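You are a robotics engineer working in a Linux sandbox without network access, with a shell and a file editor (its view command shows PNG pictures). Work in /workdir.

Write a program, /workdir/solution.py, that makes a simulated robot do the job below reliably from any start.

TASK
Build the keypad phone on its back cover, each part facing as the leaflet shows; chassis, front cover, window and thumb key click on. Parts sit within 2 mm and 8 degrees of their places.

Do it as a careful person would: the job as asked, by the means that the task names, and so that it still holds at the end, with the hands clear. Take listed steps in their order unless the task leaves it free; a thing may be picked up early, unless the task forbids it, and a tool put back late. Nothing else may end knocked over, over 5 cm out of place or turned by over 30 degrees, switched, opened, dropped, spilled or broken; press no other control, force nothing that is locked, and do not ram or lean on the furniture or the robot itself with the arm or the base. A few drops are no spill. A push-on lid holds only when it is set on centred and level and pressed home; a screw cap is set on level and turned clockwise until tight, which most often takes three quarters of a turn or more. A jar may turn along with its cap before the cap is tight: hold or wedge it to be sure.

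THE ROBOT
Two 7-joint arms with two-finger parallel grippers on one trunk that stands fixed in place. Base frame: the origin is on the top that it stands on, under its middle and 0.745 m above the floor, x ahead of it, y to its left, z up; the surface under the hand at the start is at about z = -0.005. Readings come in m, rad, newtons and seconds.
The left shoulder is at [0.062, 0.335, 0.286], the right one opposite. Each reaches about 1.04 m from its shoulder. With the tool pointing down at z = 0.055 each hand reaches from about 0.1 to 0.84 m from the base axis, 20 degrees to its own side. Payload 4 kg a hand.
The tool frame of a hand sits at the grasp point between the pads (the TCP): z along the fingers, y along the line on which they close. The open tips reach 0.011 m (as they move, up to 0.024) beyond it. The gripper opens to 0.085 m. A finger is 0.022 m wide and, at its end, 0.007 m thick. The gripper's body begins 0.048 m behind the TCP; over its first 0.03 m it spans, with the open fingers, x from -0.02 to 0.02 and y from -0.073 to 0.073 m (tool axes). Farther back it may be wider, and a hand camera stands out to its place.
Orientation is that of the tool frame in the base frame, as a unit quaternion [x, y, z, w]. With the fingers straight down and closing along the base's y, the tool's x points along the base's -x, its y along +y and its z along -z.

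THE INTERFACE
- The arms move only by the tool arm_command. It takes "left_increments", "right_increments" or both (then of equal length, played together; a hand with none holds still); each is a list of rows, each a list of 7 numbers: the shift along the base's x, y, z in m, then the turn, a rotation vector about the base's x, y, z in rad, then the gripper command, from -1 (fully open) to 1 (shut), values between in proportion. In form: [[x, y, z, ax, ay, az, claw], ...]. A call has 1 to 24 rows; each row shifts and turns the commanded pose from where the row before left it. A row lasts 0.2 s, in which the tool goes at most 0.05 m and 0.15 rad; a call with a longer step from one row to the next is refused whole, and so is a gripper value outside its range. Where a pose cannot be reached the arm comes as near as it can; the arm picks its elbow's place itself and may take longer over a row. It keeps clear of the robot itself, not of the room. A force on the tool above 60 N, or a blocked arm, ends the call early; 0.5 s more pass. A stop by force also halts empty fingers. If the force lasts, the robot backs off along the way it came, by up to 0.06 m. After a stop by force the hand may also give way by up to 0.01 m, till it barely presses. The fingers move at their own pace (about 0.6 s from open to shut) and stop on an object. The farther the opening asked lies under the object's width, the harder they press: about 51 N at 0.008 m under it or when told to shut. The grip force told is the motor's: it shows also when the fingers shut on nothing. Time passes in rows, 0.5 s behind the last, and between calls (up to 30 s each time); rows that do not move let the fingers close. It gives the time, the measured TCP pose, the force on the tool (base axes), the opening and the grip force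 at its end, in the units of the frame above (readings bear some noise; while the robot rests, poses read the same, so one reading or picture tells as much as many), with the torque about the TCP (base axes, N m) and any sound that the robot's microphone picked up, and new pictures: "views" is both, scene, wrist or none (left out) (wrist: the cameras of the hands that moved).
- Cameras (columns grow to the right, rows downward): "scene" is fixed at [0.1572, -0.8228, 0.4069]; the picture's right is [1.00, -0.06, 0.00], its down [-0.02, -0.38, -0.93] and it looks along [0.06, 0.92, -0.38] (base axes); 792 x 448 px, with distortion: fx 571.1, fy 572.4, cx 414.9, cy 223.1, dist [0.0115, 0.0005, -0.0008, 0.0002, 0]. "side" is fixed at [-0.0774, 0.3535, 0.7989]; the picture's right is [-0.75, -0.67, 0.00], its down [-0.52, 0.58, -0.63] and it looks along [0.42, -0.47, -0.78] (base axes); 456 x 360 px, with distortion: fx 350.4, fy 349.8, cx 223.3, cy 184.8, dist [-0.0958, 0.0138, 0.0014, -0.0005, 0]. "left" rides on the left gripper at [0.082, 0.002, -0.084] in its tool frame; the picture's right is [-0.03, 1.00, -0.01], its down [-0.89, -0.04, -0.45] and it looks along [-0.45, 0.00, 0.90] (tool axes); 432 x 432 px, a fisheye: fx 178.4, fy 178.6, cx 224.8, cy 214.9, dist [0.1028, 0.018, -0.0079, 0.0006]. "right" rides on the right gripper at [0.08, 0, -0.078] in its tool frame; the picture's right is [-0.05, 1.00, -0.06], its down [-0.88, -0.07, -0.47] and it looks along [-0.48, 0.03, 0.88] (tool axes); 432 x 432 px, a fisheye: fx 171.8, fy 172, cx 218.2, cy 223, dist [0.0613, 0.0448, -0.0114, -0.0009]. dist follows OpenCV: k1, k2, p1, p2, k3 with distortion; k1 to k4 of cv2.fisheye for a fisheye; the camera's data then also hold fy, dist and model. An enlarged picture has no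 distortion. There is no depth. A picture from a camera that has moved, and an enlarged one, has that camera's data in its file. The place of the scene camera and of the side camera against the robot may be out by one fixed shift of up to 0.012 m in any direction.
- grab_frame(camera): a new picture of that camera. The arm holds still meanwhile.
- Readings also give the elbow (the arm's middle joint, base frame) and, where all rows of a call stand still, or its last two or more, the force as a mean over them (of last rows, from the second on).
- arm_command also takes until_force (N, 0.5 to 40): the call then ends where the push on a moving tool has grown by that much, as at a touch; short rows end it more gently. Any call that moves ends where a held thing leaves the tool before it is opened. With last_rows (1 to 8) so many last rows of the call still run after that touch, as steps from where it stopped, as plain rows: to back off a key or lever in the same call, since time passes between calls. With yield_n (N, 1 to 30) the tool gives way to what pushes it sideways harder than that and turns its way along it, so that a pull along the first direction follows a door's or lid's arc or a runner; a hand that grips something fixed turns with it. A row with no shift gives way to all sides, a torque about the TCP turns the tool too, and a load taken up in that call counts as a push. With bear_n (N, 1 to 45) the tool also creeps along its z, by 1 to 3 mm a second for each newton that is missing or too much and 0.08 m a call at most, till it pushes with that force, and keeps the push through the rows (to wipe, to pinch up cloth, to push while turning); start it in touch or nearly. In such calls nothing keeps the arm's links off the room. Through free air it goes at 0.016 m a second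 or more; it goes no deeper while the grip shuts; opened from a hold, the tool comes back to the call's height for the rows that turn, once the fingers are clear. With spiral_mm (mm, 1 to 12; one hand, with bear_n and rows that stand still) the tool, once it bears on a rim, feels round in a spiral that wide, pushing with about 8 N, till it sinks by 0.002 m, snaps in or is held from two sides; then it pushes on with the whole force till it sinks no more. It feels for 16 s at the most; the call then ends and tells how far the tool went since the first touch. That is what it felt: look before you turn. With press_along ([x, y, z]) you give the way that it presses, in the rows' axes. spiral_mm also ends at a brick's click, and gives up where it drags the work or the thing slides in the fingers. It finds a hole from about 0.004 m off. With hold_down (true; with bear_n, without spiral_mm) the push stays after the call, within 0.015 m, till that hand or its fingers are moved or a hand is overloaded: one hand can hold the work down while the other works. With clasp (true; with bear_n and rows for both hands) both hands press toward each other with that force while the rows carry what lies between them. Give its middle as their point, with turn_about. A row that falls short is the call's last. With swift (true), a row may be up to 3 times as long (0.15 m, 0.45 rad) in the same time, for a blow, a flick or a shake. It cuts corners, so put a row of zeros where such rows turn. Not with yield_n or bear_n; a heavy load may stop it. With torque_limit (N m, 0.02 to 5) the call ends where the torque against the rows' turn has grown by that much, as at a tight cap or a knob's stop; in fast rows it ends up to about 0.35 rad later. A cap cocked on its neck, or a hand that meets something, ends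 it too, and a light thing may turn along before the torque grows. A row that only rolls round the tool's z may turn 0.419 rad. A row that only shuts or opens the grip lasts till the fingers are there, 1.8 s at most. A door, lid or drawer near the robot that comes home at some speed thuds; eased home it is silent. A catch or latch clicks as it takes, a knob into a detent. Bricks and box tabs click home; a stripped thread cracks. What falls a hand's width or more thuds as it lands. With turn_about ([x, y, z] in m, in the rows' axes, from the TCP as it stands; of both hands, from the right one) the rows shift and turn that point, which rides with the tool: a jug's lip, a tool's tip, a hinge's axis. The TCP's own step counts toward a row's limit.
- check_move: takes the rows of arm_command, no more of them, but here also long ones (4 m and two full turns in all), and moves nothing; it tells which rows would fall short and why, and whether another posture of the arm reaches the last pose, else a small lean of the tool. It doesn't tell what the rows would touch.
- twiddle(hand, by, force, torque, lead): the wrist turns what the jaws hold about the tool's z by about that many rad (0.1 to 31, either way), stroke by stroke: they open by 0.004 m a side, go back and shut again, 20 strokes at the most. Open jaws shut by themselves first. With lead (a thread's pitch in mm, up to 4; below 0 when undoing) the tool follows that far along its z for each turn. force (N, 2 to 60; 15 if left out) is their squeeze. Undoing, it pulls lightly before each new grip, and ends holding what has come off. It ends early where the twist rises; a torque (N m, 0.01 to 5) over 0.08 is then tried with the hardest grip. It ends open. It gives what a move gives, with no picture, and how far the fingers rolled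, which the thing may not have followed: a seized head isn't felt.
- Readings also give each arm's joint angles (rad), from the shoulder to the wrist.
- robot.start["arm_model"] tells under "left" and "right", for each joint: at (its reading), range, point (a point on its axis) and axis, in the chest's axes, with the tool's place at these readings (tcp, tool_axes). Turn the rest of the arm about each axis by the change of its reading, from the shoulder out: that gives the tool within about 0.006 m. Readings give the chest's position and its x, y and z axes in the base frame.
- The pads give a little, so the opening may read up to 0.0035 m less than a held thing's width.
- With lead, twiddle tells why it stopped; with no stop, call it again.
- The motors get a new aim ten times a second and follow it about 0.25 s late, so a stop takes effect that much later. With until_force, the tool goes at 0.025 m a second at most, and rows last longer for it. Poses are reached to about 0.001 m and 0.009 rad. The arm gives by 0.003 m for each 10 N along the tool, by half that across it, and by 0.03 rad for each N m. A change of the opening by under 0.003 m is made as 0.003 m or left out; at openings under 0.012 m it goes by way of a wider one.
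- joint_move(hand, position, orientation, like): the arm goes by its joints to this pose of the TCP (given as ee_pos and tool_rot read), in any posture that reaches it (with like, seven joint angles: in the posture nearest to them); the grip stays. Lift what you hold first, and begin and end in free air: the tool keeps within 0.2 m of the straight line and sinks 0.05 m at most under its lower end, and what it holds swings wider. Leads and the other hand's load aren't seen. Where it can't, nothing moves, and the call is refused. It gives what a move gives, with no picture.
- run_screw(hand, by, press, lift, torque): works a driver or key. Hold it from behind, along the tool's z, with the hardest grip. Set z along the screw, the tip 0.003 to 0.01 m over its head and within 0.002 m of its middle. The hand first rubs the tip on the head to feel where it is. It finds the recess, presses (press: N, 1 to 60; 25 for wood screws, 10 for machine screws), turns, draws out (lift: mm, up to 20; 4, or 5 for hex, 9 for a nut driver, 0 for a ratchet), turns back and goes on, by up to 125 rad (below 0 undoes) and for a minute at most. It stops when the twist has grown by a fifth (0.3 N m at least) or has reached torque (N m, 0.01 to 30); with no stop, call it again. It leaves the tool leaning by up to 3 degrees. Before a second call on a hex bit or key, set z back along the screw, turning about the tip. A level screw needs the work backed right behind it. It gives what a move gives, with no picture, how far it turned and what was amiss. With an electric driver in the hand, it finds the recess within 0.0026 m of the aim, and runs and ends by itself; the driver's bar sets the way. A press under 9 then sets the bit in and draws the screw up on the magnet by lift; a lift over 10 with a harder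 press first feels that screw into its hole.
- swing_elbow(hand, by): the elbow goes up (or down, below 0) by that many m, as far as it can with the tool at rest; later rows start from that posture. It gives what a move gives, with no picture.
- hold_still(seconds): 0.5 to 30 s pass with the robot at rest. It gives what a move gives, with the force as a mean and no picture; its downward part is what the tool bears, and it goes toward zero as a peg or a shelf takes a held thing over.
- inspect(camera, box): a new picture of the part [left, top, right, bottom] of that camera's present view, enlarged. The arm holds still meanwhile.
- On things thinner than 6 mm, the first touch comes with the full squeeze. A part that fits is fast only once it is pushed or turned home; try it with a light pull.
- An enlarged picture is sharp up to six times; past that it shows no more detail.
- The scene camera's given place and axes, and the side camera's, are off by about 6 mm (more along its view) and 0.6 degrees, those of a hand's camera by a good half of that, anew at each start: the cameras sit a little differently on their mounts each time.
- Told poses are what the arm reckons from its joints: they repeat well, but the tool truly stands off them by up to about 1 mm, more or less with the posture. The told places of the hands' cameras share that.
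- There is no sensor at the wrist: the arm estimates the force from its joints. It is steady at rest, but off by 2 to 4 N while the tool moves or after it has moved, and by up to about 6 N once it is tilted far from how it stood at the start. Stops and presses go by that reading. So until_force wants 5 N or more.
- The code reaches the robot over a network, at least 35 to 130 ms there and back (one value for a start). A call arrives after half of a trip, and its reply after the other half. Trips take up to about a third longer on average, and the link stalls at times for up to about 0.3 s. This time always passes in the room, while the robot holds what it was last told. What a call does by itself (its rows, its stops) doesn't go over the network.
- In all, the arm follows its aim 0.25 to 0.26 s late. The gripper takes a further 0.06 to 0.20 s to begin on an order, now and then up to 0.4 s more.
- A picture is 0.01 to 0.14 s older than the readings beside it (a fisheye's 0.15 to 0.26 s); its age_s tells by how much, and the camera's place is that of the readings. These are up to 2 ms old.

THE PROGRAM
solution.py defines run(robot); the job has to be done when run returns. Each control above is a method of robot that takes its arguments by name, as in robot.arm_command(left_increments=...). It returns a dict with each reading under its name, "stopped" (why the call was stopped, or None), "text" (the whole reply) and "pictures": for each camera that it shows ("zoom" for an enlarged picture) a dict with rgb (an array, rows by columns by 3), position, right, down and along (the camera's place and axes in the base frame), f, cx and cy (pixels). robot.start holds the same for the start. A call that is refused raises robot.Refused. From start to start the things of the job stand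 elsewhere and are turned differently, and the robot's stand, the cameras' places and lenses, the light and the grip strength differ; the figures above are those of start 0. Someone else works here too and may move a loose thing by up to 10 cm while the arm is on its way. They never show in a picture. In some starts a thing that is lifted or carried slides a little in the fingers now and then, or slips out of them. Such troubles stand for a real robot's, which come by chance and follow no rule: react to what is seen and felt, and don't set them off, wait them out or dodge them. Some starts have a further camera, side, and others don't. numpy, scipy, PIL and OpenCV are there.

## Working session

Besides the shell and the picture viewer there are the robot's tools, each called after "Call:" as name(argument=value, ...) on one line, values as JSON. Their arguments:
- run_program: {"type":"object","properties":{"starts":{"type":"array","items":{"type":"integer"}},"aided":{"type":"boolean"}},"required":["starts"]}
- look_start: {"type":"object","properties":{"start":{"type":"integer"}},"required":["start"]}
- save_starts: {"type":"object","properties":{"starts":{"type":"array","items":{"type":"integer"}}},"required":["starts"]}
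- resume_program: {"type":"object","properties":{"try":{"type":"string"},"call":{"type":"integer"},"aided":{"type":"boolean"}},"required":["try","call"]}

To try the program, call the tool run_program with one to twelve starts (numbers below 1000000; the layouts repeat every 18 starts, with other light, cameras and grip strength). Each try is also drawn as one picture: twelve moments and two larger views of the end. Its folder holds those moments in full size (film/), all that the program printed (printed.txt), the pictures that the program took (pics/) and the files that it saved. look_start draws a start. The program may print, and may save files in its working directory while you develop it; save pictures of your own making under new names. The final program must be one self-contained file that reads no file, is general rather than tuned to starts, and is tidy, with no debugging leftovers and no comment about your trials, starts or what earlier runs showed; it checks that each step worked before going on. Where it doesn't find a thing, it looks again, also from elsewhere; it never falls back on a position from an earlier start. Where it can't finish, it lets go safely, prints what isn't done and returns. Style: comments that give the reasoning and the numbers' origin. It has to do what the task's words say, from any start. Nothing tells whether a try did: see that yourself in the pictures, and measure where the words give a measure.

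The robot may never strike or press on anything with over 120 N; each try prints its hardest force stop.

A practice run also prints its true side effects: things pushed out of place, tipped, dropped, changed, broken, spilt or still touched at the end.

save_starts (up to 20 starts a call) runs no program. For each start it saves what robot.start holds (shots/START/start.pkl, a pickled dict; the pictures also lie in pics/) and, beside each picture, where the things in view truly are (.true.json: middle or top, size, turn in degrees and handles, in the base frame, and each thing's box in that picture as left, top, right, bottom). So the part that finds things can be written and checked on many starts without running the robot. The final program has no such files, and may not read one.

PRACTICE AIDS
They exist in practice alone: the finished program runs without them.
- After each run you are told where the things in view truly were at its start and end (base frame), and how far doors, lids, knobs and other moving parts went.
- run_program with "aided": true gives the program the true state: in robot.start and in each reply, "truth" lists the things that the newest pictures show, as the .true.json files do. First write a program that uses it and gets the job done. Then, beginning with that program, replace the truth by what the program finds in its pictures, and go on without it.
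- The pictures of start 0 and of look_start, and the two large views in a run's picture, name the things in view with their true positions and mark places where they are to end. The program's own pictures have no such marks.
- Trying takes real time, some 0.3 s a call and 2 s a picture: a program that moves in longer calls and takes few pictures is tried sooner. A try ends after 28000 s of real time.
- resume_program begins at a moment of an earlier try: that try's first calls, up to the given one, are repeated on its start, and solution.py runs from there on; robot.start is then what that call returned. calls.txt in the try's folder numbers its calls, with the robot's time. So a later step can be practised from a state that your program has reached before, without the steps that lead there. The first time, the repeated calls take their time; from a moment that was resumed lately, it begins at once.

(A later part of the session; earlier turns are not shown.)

View /tmp/m.png

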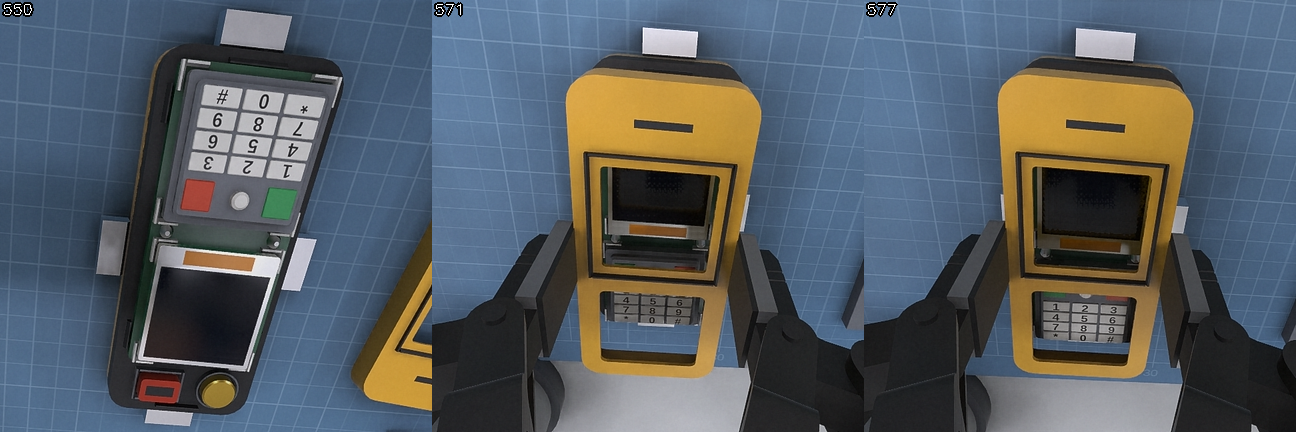

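```bash
cd /workdir && cat dev/src/70_build.py
```

```text
# ------------------------------------------------------------------ building

SQUEEZE = 3.0      # mm under a part's width: 16 to 30 N; a harder grip only rides up more
HOVER = 9.0        # mm over the seat: clear of the tallest guides, the chassis's pins
TRIES = 16         # for each part; setting it aside or turning it over takes one

# How far a part's edges are from where they belong, at most, and which of its points stands highest.
Offset = namedtuple("Offset", "sideways up highest")


class Builder(Bench):
    """Takes the parts one by one in the leaflet's order and fits them."""

    def __init__(self, robot):
        super().__init__(robot)
        self.held = None            # (name, grasp) while a part is in the fingers
        self.bad_grasps = []        # tool poses at which the present part was not got
        self.rejected = False       # whether the present part lies by its seat and would not go home

    def seat(self, name):
        return self.phone @ shift(*self.scale * np.array(PARTS[name].seat))

    def seat_tools(self, name, hold, start, arm=None):
        """(cost, tool pose) for each way round that puts a held part in its seat, the best first."""
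        # Across the phone, a finger does not fit between the buzzer and the earpiece.
        seat = self.seat(name) @ turn(z=np.pi / 2 * (name == "buzzer"))
        tools = [seat @ turn(z=spin) @ inv(hold) for spin in (0, np.pi)[:1 + (PARTS[name].period < 360)]]
        care = 1.0 if seems_symmetric(name) else 0.05
        costs = [self.awkwardness(tool, arm) + care * abs(wrap(yaw(tool) - yaw(start))) for tool in tools]
        return sorted(zip(costs, tools), key=lambda option: option[0])

    def options(self, name, pose, arm, relief=None):
        """The grasps of a part, the best first, with the costs of reaching and of what is in the fingers' way."""
        found = []
        for grasp in grasps(name, self.shapes[name], pose, self.scale):
            tool, cost = grasp.tool, grasp.cost + self.awkwardness(grasp.tool, arm)
            if grasp.purpose == "seat":
                cost += self.seat_tools(name, grasp.hold, tool, arm)[0][0]
            if relief:
                points = apply(tool, finger_points(grasp.width, grasp.room))
                clash = np.maximum(relief(points) - points[:, 2], 0)
                cost += 1.5 * min(clash.max(), 5) + 10 * np.mean(clash > grasp.spare)
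            cost += sum(3 for bad in self.bad_grasps
                        if norm(bad[:3, 3] - tool[:3, 3]) < 3 and abs(bad[:3, 1] @ tool[:3, 1]) > 0.9)
            found.append(grasp._replace(cost=cost))
        return sorted(found, key=lambda grasp: grasp.cost)

    def choose_arm(self, name, pose):
        def cost(arm):
            # If the robot stands askew, one shoulder is near the wall and its elbow can swing into that.
            forward = max(0, apply(inv(self.axes), arm.shoulder)[0] + 40)
            reluctance = 0.8 * (arm is not self.arm) + 8 * self.refusals[arm] + 0.07 * forward
            return self.options(name, pose, arm)[0].cost + reluctance

        return min(self.arms, key=cost)

    def carry_height(self, name, tool, hold):
        """The tool's height at which a held part and the fingers pass 8 mm over everything on the bench."""
        shape = self.shapes[name]
        tops = [apply(pose, other.points)[:, 2].max() for other, pose in self.loose(but=name)]
        tops.append(self.floor + max(self.built.height, 22))      # a part leaning on its block stands about that high
        return max(tops) + 8 + tool[2, 3] - apply(tool @ hold, shape.points)[:, 2].min()

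    def holding(self):
        """The pads give 0.5 mm on a part; without one the fingers close on to their aim."""
        return self.held is not None and abs(self.arm.gap - self.held[1].width) < 1.6

    def reach_down(self, grasp, away):
        """Bring the open fingers down beside a part. If the ground stops them, they bear on it so as not to ride up."""
        arm = self.arm
        arm.follow(inv(away) @ arm.aim, pace=4, until_force=14)
        arm.move(arm.aim, rest=1)
        for _ in range(3):
            high = arm.pose[2, 3] - grasp.tool[2, 3]
            if high > grasp.spare + 0.6:
                raise Trouble("the fingers stand on something")
            if high > 0.4:
                arm.move(shift(z=-1) @ arm.aim)

    def pick(self, name, pose, views):
        arm, shape = self.arm, self.shapes[name]
        options = self.options(name, pose, arm, self.relief(name, pose, views))
        away = shift(*20 * resting(shape, pose)[0][:3, 2])
        refused = []
        for grasp in options:
            if grasp.cost > options[0].cost + 7 * (1 + self.refusals[arm]) or len(refused) > 20:
                raise self.no_way("grip it")
            arm.opening = grasp.width + 2 * grasp.room
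            if all(norm(rotvec(inv(tool) @ grasp.tool)) > 0.1 for tool in refused):
                if self.travel(away @ grasp.tool, then=[grasp.tool]):
                    break
                refused.append(grasp.tool)
        else:
            raise self.no_way("grip it")
        note(" grasp %.1f" % grasp.cost, grasp.purpose, "room", grasp.room, "hold", grasp.hold[:3, 3], "yaw,lean", np.degrees([yaw(grasp.tool), np.pi - tilt(grasp.tool)]))  #DEV

        arm.servo(away @ grasp.tool, 0.6)
        view = arm.zoom(ring(apply(pose, shape.middle), shape.radius + 8))
        seen, share = fit([view], shape, pose, [1, 1, 0.1, 0.003, 0.003, 0.03])
        note("  there %.2f" % share, six(inv(pose) @ seen), tag(name, [view], seen))  #DEV
        if share < 0.22 or norm(seen[:3, 3] - pose[:3, 3]) > 2.5:
            self.misses.append(pose[:3, 3])
            raise Trouble("it has been moved")
        try:
            self.reach_down(grasp, away)
            # The closing fingers centre the part and square it.
            hold = shift(*(inv(arm.pose) @ grasp.tool)[:3, 3] * (1, 0, 1)) @ grasp.hold
            self.held = name, grasp._replace(hold=hold)
            arm.set_opening(grasp.width - SQUEEZE)
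            note("  grip %.1f of %.1f" % (arm.gap, grasp.width), six(inv(grasp.tool) @ arm.pose), arm.force)  #DEV
            if not self.holding():
                raise Trouble(f"the fingers closed to {arm.gap:.1f} mm instead of {grasp.width:.1f}")
        except Trouble:
            self.held = None
            self.bad_grasps.append(grasp.tool)
            self.misses.append(pose[:3, 3])      # it may have been something else
            arm.set_opening(grasp.width + 2 * grasp.room)
            raise
        self.rejected = arm.snapped = False
        arm.follow(shift(*away[:3, 3] / 3) @ arm.aim, pace=4)
        arm.rise(self.carry_height(name, arm.aim, hold), pace=8)

    def lower(self, goal, lag):
        """Straight down until the tool stays `lag` mm behind its aim (2.3 N a mm), then ease off.

        It aims little deeper than the goal, in case the part is gone.
        """
        arm = self.arm
        top, start = arm.aim, arm.pose[2, 3]
        for depth in np.round(start - goal[2, 3]) + np.arange(-3, lag + 3, 2):
            arm.follow(shift(z=-depth) @ top, pace=2, rest=1)
            behind = depth - (start - arm.pose[2, 3])
            if behind >= lag or not self.holding():
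                break
        note("  lower", arm.pose[:3, 3] - goal[:3, 3], "behind %.1f" % behind, arm.force, "gap %.1f" % arm.gap)  #DEV
        arm.follow(shift(z=max(0, np.round(behind - 1))) @ arm.aim, pace=2, rest=1)

    def let_go(self):
        """Open by 2 mm a side, which is what the seats leave, and draw the fingers back."""
        arm, (name, grasp) = self.arm, self.held
        self.guesses[name] = [(1.0, arm.pose @ grasp.hold)]
        self.misses, self.bad_grasps, self.held = [], [], None
        arm.set_opening(grasp.width + 4)
        arm.follow(shift(z=8) @ arm.aim @ shift(z=-8), pace=4)

    def resting_places(self):
        """Tool poses that lay the held part on a free spot of the mat, the best first.

        The part is then level and the right way round, or tipped toward its underside if it is being turned over.
        """
        arm, (name, grasp) = self.arm, self.held
        shape = self.shapes[name]
        if grasp.purpose == "turn":
            # At 57 degrees the hand still clears the mat, and a box on its side is well past its tipping point.
            attitude, need = self.axes @ DOWN @ turn(y=1.0), 50
        else:
            frame, _ = resting(shape, grasp.tool @ grasp.hold)
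            attitude, need = inv(frame) @ grasp.tool, shape.radius + 16
            top = (attitude @ grasp.hold)[:3, 2]
            top_to_robot = self.axes @ turn(z=np.pi - np.arctan2(top[1], top[0]))      # for a part on its side
            attitude = (self.phone if abs(top[2]) > 0.5 else top_to_robot) @ attitude
        spots, room = self.free_spots[:, :2], self.free_spots[:, 2]
        for other, pose in self.loose(but=name):
            room = np.minimum(room, outside(other.body, apply(inv(pose), np.c_[spots, 0 * room + pose[2, 3]])))
        detours = 0.01 * norm(spots - self.phone[:2, 3]) + 0.005 * norm(spots - arm.aim[:2, 3])
        costs = np.maximum(need - room, 0) + detours
        load = np.vstack([apply(grasp.hold, shape.points), finger_points(grasp.width, 2)])
        care = 4.5 if seems_symmetric(name) else 0.5
        options = []
        for spin in np.radians(range(-150, 181, 30)):
            tool = placed(turn(z=spin) @ attitude, (0, 0, 0))
            lowest = apply(tool, load)[:, 2].min()
            tool = shift(*-apply(tool @ grasp.hold, shape.middle)[:2], self.phone[2, 3] - lowest) @ tool
            for k in np.argsort(costs)[:30]:
                goal = shift(*spots[k]) @ tool
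                options.append((costs[k] + self.awkwardness(goal) + care * abs(spin), goal))
        return [goal for _, goal in sorted(options, key=lambda option: option[0])]

    def set_aside(self):
        arm, (name, grasp) = self.arm, self.held
        refused = []
        for goal in self.resting_places():
            if any(norm(tool[:3, 3] - goal[:3, 3]) < 60 and abs(wrap(yaw(tool) - yaw(goal))) < 0.1 for tool in refused):
                continue
            if self.travel(shift(z=HOVER) @ goal, self.carry_height(name, arm.aim, grasp.hold), then=[goal]):
                note(" aside", goal[:3, 3], np.degrees(yaw(goal)), arm.joints)  #DEV
                self.lower(goal, 1.5)
                return self.let_go()
            refused.append(goal)
        raise Trouble("there is no way to a free spot")

    def look_in_hand(self):
        """Measure how the part sits in the fingers; tells whether it has slid."""
        arm, (name, grasp) = self.arm, self.held
        shape = self.shapes[name]
        if not self.holding():
            raise Trouble("it has slipped out")
        view = arm.zoom(ring(apply(arm.pose @ grasp.hold, shape.middle), shape.radius + 6))
        score, hold, slid = held_pose(view, shape, grasp.hold, [(self.built, self.phone)])
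        tag(name, [view], view.tool @ hold)  #DEV
        # One picture does not tell how deep a small part has slid.
        if score < 0.15 or slid and shape.small:
            raise Trouble("it has slid in the fingers")
        self.held = name, grasp._replace(hold=hold)
        return slid

    def place(self):
        """Carry the held part over its seat, measure both from there, and set it in."""
        arm, (name, grasp) = self.arm, self.held
        height = self.carry_height(name, arm.aim, grasp.hold)
        if not any(self.travel(placed(tool, [*tool[:2, 3], max(height, tool[2, 3] + HOVER)]), height, then=[tool])
                   for _, tool in self.seat_tools(name, grasp.hold, arm.aim)):
            self.refusals[arm] += 1
            raise Trouble(f"the {arm.side} arm finds no way to the seat")
        self.look_in_hand()
        # The phone has play in its stops, and one camera place for part and phone cancels the arm's errors.
        view = arm.zoom(ring(apply(self.phone, (0, 0, 10)), 65))
        hidden = [(self.shapes[name], view.tool @ self.held[1].hold)]
        phone, share = fit([view], self.built, self.phone, [0.6, 0.6, 0.1, 0.002, 0.002, 0.01], hidden, 2)
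        note("  phone %.2f" % share, six(inv(self.phone) @ phone), tag(tuple(self.seated), [view], phone))  #DEV
        if share > 0.2:
            self.phones[arm] = phone
        for _ in range(3):
            tools = [tool for _, tool in self.seat_tools(name, self.held[1].hold, arm.aim)]
            goal = min(tools, key=lambda tool: norm(rotvec(inv(arm.aim) @ tool)))
            arm.move(shift(z=HOVER) @ goal, pace=8)
            arm.servo(shift(z=HOVER) @ goal, (0.5, 0.5, 1.2))
            if not self.look_in_hand():
                break
        with contextlib.suppress(Trouble):      # a part that snaps on may be drawn out of the fingers
            if name == "battery":
                # Fingers that open below the back cover's rim wedge in it and lift it out of its stops.
                tips = apply(arm.pose, finger_points(grasp.width, 2))[:, 2].min()
                rim = self.phone[2, 3] + self.shapes["back cover"].height
                arm.move(shift(z=np.round(rim + 1.3 - tips)) @ arm.aim, pace=2)
            else:
                self.lower(goal, 3.5)      # 8 N take it down the seat's lead-in
            note("  lower end", arm.pose[:3, 3] - goal[:3, 3], arm.force)  #DEV
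        self.let_go()

    def press(self, name, force, off_centre=(0, 0)):
        """Push on a part with shut fingers, in steps of 7 N, until it clicks or bears `force`."""
        arm = self.arm
        arm.rise(self.floor + CRUISE)
        arm.opening = 0.0
        touch = self.seat(name) @ shift(*self.scale * np.array(PARTS[name].press)) @ shift(*off_centre, tip_reach(0))
        tools = sorted((touch @ turn(z=spin) @ DOWN for spin in (np.pi / 2, -np.pi / 2)), key=self.awkwardness)
        if not any(self.travel(shift(z=6) @ tool, then=[tool]) for tool in tools):
            raise self.no_way("press it")
        top, idle, aim = arm.aim, arm.force, shift(z=-4) @ arm.aim
        try:
            for _ in range(12):
                push = arm.force - idle
                propped = norm(push) > 10 and arm.pose[2, 3] > touch[2, 3] + 2.5      # too high to be in its seat
                if arm.snapped or propped or norm(push) > force - 2:
                    break
                # The arm sags sideways as it presses; 0.15 mm for each newton takes that out.
                aim = shift(*0.15 * push[:2], -np.clip((force - norm(push)) / 2.3, 1, 3)) @ aim
                arm.follow(aim, pace=2, rest=1)
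            note("  press", arm.pose[:3, 3] - touch[:3, 3], arm.force - idle, arm.snapped)  #DEV
        finally:
            arm.follow(top, shift(z=10) @ top, pace=6)

    def offsets(self, names):
        """Look at the phone: how far each of these parts is from its seat."""
        views = self.look_at(apply(self.phone, (0, 0, 10)), 66 * self.scale)
        on_phone = list(dict.fromkeys(self.seated + names))
        whole = assembly(on_phone, self.scale)
        phone, share = fit(views, whole, self.phone, [1, 1, 0.2, 0.002, 0.002, 0.025], radius=3)
        note("  look phone %.2f" % share, six(inv(self.phone) @ phone), tag(tuple(on_phone), views, phone))  #DEV
        if share > 0.2:
            self.phones[self.arm] = placed(turn(z=heading(phone)), [*phone[:2, 3], self.phone[2, 3]])
        found = {}
        for name in names:
            shape, seat = self.shapes[name], phone @ inv(self.phone) @ self.seat(name)
            rest = [(assembly([other for other in on_phone if other != name], self.scale), phone)]
            lean = 1.5 / shape.radius
            score, pose = judge(views, shape, seat, [1.5] * 3 + [lean, lean, 0.001 if shape.round else 0.08], rest, 3.5)
            moves = apply(pose, shape.points) - apply(seat, shape.points)
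            sideways = norm(moves[:, :2]).max() if score > 0.2 else np.inf
            found[name] = Offset(sideways, moves[:, 2].max(), shape.points[moves[:, 2].argmax(), :2])
            note("   off", name, "%.2f" % score, six(inv(seat) @ pose), np.array(found[name][:2]))  #DEV
        return found

    def uncovered(self):
        """The small parts that lie loose in their seats with nothing over them yet."""
        since_click = itertools.takewhile(lambda name: not PARTS[name].clicks, self.seated[:0:-1])
        return [name for name in since_click if name != "board"]

    def note_strays(self, found):
        """Parts that have been knocked out of their seats count as missing again."""
        for name, offset in found.items():
            if max(offset.sideways, offset.up) > 2.2:
                print(f"{name}: it has left its seat")
                self.guesses[name] = [(1.0, self.seat(name))]
                self.seated.remove(name)
        self.built = assembly(self.seated, self.scale)

    def secure(self, name):
        """See that a part just set in is home, pressing it if need be, and that its neighbours still are."""
        arm, clicks = self.arm, PARTS[name].clicks
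        for pressed in (False, True):
            found = self.offsets([name] if clicks else [name, *self.uncovered()])
            offset = found.pop(name)
            # A seat's lead-in is 1.1 mm wide and its lips are at least 1.8 mm high.
            # Short of its click a part stands 1 mm high, so one pressed flush is home even if no snap was heard.
            home = max(offset.sideways, offset.up) < 1.7
            if (arm.snapped or pressed and home and offset.up < 0.3) if clicks else home:
                break
            if pressed or offset.sideways > 2.2:
                self.rejected = True
                raise Trouble("it is not in its seat")
            if clicks:
                self.press(name, 52)      # a click takes up to 42 N, and the arm stops at 60
            else:
                self.press(name, 12, 0.4 * offset.highest)
        self.seated.append(name)
        self.note_strays(found)
        self.misses, self.bad_grasps, self.refusals, arm.snapped = [], [], Counter(), False

    def fit_part(self, name):
        note("==", name)  #DEV
        if self.arm not in self.arms:
            self.use(self.arms[0])
        pose, views = self.find(name, self.choose_arm)
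        blocked = self.rejected and name in ("chassis", "front cover")
        # A part that was dropped over its seat may have fallen right in.
        if self.rejected or norm(pose[:3, 3] - self.seat(name)[:3, 3]) > 2.5 or tilt(pose) > 0.3:
            self.pick(name, pose, views)
            if blocked or self.held[1].purpose != "seat":
                self.set_aside()
                if blocked:      # something under the shell may have been in its way
                    self.note_strays(self.offsets(self.uncovered()))
                return
            self.place()
        self.secure(name)

    def free_hand(self):
        """After trouble: lay a part that is still held on the mat, or note where it fell."""
        if self.holding():
            try:
                return self.set_aside()
            except (Trouble, self.robot.Refused) as trouble:
                print(f"while setting it aside: {trouble}")
        if self.holding():      # no better place is left than straight below
            with contextlib.suppress(Trouble):
                self.arm.follow(shift(z=self.floor + 20 - self.arm.aim[2, 3]) @ self.arm.aim, pace=3, until_force=8)
            self.let_go()
        elif self.held:
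            name, grasp = self.held
            self.guesses[name] = [(1.0, self.arm.pose @ grasp.hold)]
            self.misses, self.bad_grasps, self.held = [], [], None

    def attempt(self, label, step, *arguments):
        """Run a step; if it goes wrong, say why and get the hand free. Tells whether it went through."""
        try:
            step(*arguments)
            return True
        except (Trouble, self.robot.Refused, ValueError, cv2.error) as trouble:      # the last two: an empty picture
            print(f"{label}: {trouble}")
            if isinstance(trouble, ValueError): import traceback; note(traceback.format_exc())  #DEV
            note("TROUBLE", label, trouble)  #DEV
            with contextlib.suppress(Trouble, self.robot.Refused):
                self.free_hand()
            return False

    def prepare(self, arm):
        self.use(arm)
        if not self.guesses:
            self.find_cover()

    def build(self):
        for arm in self.arms * 2:      # twice, as one arm may be in the other's way at first
            self.attempt("parking", arm.park)
        # Both cameras are calibrated while the back cover is still bare.
        for arm in self.arms * 3:
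            if arm not in self.phones or not self.guesses:
                self.attempt("back cover", self.prepare, arm)
        self.arms = [arm for arm in self.arms if arm in self.phones]      # one calibrated arm can do most of the job
        tries = Counter()
        while self.guesses and self.missing() and tries[self.missing()[0]] < TRIES:
            name = self.missing()[0]
            tries[name] += 1
            self.attempt(name, self.fit_part, name)


def run(robot):
    builder = Builder(robot)
    try:
        builder.build()
    finally:
        dump(builder)  #DEV
        if builder.arm:
            builder.attempt("letting go", builder.free_hand)
            builder.attempt("parking", builder.arm.park)
    print("Not fitted: " + ", ".join(builder.missing()) if builder.missing() else "The phone is built.")
```

```bash
cd /workdir && cat dev/src/00_head.py dev/src/10_models.py && cat dev/exp_head.py
```

```text
"""Build the keypad phone on its back cover.

The parts are placed to about half a millimetre, which only enlarged pictures of the hand cameras can give.
So each part has a simple solid model whose edges are fitted to such pictures, and the job runs like this:

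1. Each hand camera is calibrated on its own finger pads and on the bare back cover.
2. The bench is pictured from above, which tells roughly where each part lies.
3. In the leaflet's order, a part is measured closely, gripped, measured again in the fingers together with the
   phone, and set into its seat. Parts that click are pressed until the catch is heard.
4. A look at the phone confirms each part. If anything went wrong, the part is looked for anew and taken again.

Lengths are in mm and poses are 4 x 4 matrices in the base frame; metres appear
only where the robot is called.
"""
import contextlib
import itertools
from collections import Counter, namedtuple

import cv2
import numpy as np
from scipy.spatial.transform import Rotation


# ------------------------------------------------------------------ poses

def shift(x=0.0, y=0.0, z=0.0):
    pose = np.eye(4)
    pose[:3, 3] = x, y, z
    return pose


def turn(x=0.0, y=0.0, z=0.0):
    """The pose of a rotation vector."""
    pose = np.eye(4)
    pose[:3, :3] = cv2.Rodrigues(np.array([x, y, z], float))[0]
    return pose


def nudge(six):
    """The pose of three shifts and a rotation vector."""
    return shift(*six[:3]) @ turn(*six[3:6])


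def inv(pose):
    return np.linalg.inv(pose)


def apply(pose, points):
    return np.asarray(points, float) @ pose[:3, :3].T + pose[:3, 3]


def rotvec(pose):
    return Rotation.from_matrix(pose[:3, :3]).as_rotvec()


def placed(pose, point):
    """The same orientation at another point."""
    pose = pose.copy()
    pose[:3, 3] = point
    return pose


def heading(pose):
    return np.arctan2(pose[1, 0], pose[0, 0])


def tilt(pose):
    """The angle between a part's top side and the vertical."""
    return np.arccos(np.clip(pose[2, 2], -1, 1))


def wrap(angle, period=2 * np.pi):
    return (angle + period / 2) % period - period / 2


def norm(vectors):
    return np.linalg.norm(vectors, axis=-1)


def unit(vectors):
    return vectors / np.maximum(norm(vectors), 1e-9)[..., None]


def ring(point, radius):
    angles = np.arange(8) * np.pi / 4
    return point + radius * np.stack([np.cos(angles), np.sin(angles), 0 * angles], axis=1)


UP = np.array([0.0, 0.0, 1.0])
# Fingers straight down, closing along y, the hand camera on the robot's side.
DOWN = np.diag([-1.0, 1.0, -1.0, 1.0])


# ------------------------------------------------------------------ shapes

Slab = namedtuple("Slab", "colour w h z0 z1 x y r kind")


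def box(colour, w, h, z0, z1, x=0.0, y=0.0, r=0.0):
    """A prism on a w x h rectangle with corners of radius r."""
    return Slab(colour, w, h, z0, z1, x, y, r, "solid")


def disc(colour, d, z0, z1, x=0.0, y=0.0):
    return box(colour, d, d, z0, z1, x, y, d / 2)


def cut(*args, **kwargs):
    """A hollow in the solids listed before it."""
    return box(*args, **kwargs)._replace(kind="cut")


def mark(colour, w, h, z, x=0.0, y=0.0, r=0.0):
    """A flat patch of another colour on a face at height z."""
    return Slab(colour, w, h, z, z, x, y, r, "mark")


def dot(colour, d, z, x=0.0, y=0.0):
    return mark(colour, d, d, z, x, y, d / 2)


# Sizes as read off enlarged pictures, for a phone of 52 x 118 mm; the true scale is measured on the back cover.
# x runs across the phone, y toward its top, and z up from the part's underside. A rounded lower edge shows
# a little above the underside.
SHAPES = {
    "back cover": [
        box("yellow", 52, 118, 0, 4.9, r=8), cut("yellow", 48, 114, 1.8, 4.9, r=6), dot("black", 8, 1.8, y=44),
        *[dot("black", 1.3, 1.8, 6.6 * np.cos(a), 20 + 6.6 * np.sin(a)) for a in np.radians(range(0, 360, 20))]],
    "camera": [box("black", 12, 12, 0.4, 6, r=1.2), box("orange", 12, 12, 6, 7, r=1.2)],
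    "speaker": [disc("black", 20, 0.4, 4.7), disc("steel", 12.8, 6.85, 6.9)],
    "battery": [box("blue", 36, 54, 0.5, 7.5, r=1.5), *[mark("gold", 4, 5.6, 7.5, x, 24.2) for x in (-6, 0, 6)]],
    "chassis": [box("black", 52, 118, 0, 7, r=8), mark("steel", 30, 60, 7, y=-18)],
    "buzzer": [disc("brass", 12, 0, 5.5), disc("gold", 10.9, 5.95, 6)],
    "earpiece": [box("red", 14, 9, 0.4, 6, r=1.5), mark("black", 10, 4, 6)],
    "board": [
        box("green", 44, 92, 0, 3, r=1.5), mark("steel", 24.8, 23.3, 3, y=25.8), mark("black", 16.4, 3.5, 3, y=8.9),
        *[dot("gold", 5.7, 3, x, -10.2 - 6.94 * row) for x in (-10.66, 0, 10.66) for row in range(5)]],
    "screen": [
        box("steel", 38, 40, 0.3, 4.1, r=1), mark("glass", 35, 32, 4.1, y=2.5), mark("orange", 22, 4.5, 4.1, y=-17)],
    "keypad": [
        box("grey", 40, 40, 0.5, 4, r=1.5), box("grey", 35.6, 35.6, 4, 7, r=2), disc("white", 5, 7, 8.7, y=11.2),
        mark("green", 8.4, 8.4, 7, -12, 11.2), mark("red", 8.4, 8.4, 7, 12, 11.2),
        *[mark("white", 10.1, 4.7, 7, x, 2.16 - 5.49 * row) for x in (-11.2, 0, 11.2) for row in range(4)]],
    "front cover": [
        box("yellow", 52, 118, 0, 9.5, r=8), mark("black", 16, 2.4, 9.5, y=47),
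        box("brown", 43, 45, 9.5, 11.3, y=15), cut("brown", 40.6, 42.6, 9.5, 11.3, y=15),
        cut("yellow", 34.8, 36.8, 7.5, 9.5, y=15, r=1.5), cut("yellow", 37.2, 37.2, 7.5, 9.5, y=-33, r=2.5),
        cut("yellow", 48, 114, 0, 7.5, r=6)],
    "window": [box("black", 39.6, 41.6, 0.8, 2.4, r=1.4), mark("clear", 33, 35, 2.4, r=0.8)],
    "thumb key": [disc("steel", 12.4, 0, 3.9)],
}

# A disc has the same outline either way up. The speaker's magnet tells its top, the thumb key's socket its underside.
TELLTALES = {"speaker": SHAPES["speaker"][1], "thumb key": disc("grey", 6.6, 0, 0.05)}

# The four stops that hold the back cover mirror the room, so they count only as hiding what is behind them.
STOPS = [*[box("unseen", 9.6, 18, 0, 7, x=x) for x in (-30.8, 30.8)],
         *[box("unseen", 18, 9.6, 0, 7, y=y) for y in (-63.8, 63.8)]]

# The lips round the small parts' seats, which hide their lower halves.
LIPS = {"back cover": [box("yellow", 16, 16, 1.8, 4.8, y=44, r=2), cut("yellow", 13.4, 13.4, 1.8, 4.8, y=44, r=1.2),
                       disc("yellow", 24, 1.8, 4.8, y=20), cut("yellow", 21.4, 21.4, 1.8, 4.8, y=20, r=10.7)],
        "chassis": [box("black", 17.6, 12.6, 7, 9.5, 9, 47, r=2), disc("black", 15.5, 7, 9.5, -13, 47)]}

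# seat: where the part's underside belongs, in the back cover's axes; period: the turn in degrees after
# which it looks the same (0 if round); tips: how far over its underside the fingertips go; press: the spot
# on its top that takes a fingertip; clicks: whether it snaps on.
# The pads ride up over a side of which they cover less than about 3.2 mm. So flat parts are gripped deep, even
# though the fingers then land on the lips round the seat and the part falls the last 1 to 2 mm into its lead-in.
Part = namedtuple("Part", "seat period tips press clicks")
PARTS = {      # in the leaflet's order
    "back cover": Part((0, 0, 0), 360, 0, None, False),
    "camera": Part((0, 44, 1.8), 90, 2.6, (0, 0, 7), False),
    "speaker": Part((0, 20, 1.8), 0, 0.5, (0, 0, 6.9), False),
    "battery": Part((0, -25.4, 1.8), 360, 3.3, (0, 0, 7.5), False),
    "chassis": Part((0, 0, 5), 360, 2.5, (0, 0, 7), True),
    "earpiece": Part((9, 47, 12), 180, 0.9, (0, 0, 6), False),
    "buzzer": Part((-13, 47, 12), 0, 0.8, (0, 0, 6), False),
    "board": Part((0, -9, 12), 360, -0.6, (0, 0, 3), False),
    "keypad": Part((0, -33, 15), 360, 0, (0, -5, 7), False),
    "screen": Part((0, 15, 15), 360, 0, (0, 0, 4.1), False),
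    "front cover": Part((0, 0, 12), 360, 2.5, (0, -5, 11.3), True),
    "window": Part((0, 15, 21.5), 180, -1.3, (0, 0, 2.4), True),
    "thumb key": Part((0, -21.8, 22), 0, 0.3, (0, 0, 4.6), True),
}


import numpy as np
from scipy.spatial.transform import Rotation
np.set_printoptions(precision=1,suppress=True,linewidth=200)
class X:
    def __init__(s,robot,watch):
        s.r=robot; st=robot.start; s.watch=watch; s.side=min(('left','right'),key=lambda k:st[k+'_ee_pos'][2]); s.show('start',st)
        s.R=Rotation.from_quat(st[s.side+'_tool_rot']).as_matrix(); print(s.side,'z axis',(100*s.R[:,2]).round(),'y axis',(100*s.R[:,1]).round(),st[s.side+'_joint angles'])
    def show(s,t,rep):
        s.p=1000*np.array(rep[s.side+'_ee_pos']); s.gap=1000*rep[s.side+'_finger_gap']; s.f=np.array(rep[s.side+'_ft_force']); T=rep.get('truth') or []
        T=T.values() if isinstance(T,dict) else T
        if t=='one': print(str(list(T)[:1])[:400])
        print(t,s.p,s.f,'%.1f'%s.gap,rep[s.side+'_grip_force'],rep.get('heard') or '',rep['stopped'] or '',*['%s %s'%(w[:3],1000*np.array(o.get('centre',o.get('middle')))) for w in s.watch for o in T if w in str(o.get('name'))])
    def go(s,t,d,op,pace=2,rest=1,views='both'):
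        d=np.array(d,float); n=max(1,int(np.ceil(np.linalg.norm(d)/pace))); c=1-2*op/85
        s.show(t,s.r.arm_command(**{s.side+'_increments':[[*(d/n/1000).tolist(),0,0,0,c]]*n+[[0]*6+[c]]*rest},**({'views':views} if views else {})))
    def lower(s,w,lag=3.5):
        z=s.p[2]; last=0
        for depth in (6,8,10,12,14):
            s.go('down%d'%depth,(0,0,last-depth),w-3); last=depth; behind=depth-(z-s.p[2])
            if behind>=lag: break
        s.go('ease',(0,0,max(0,round(behind-1))),w-3)
```

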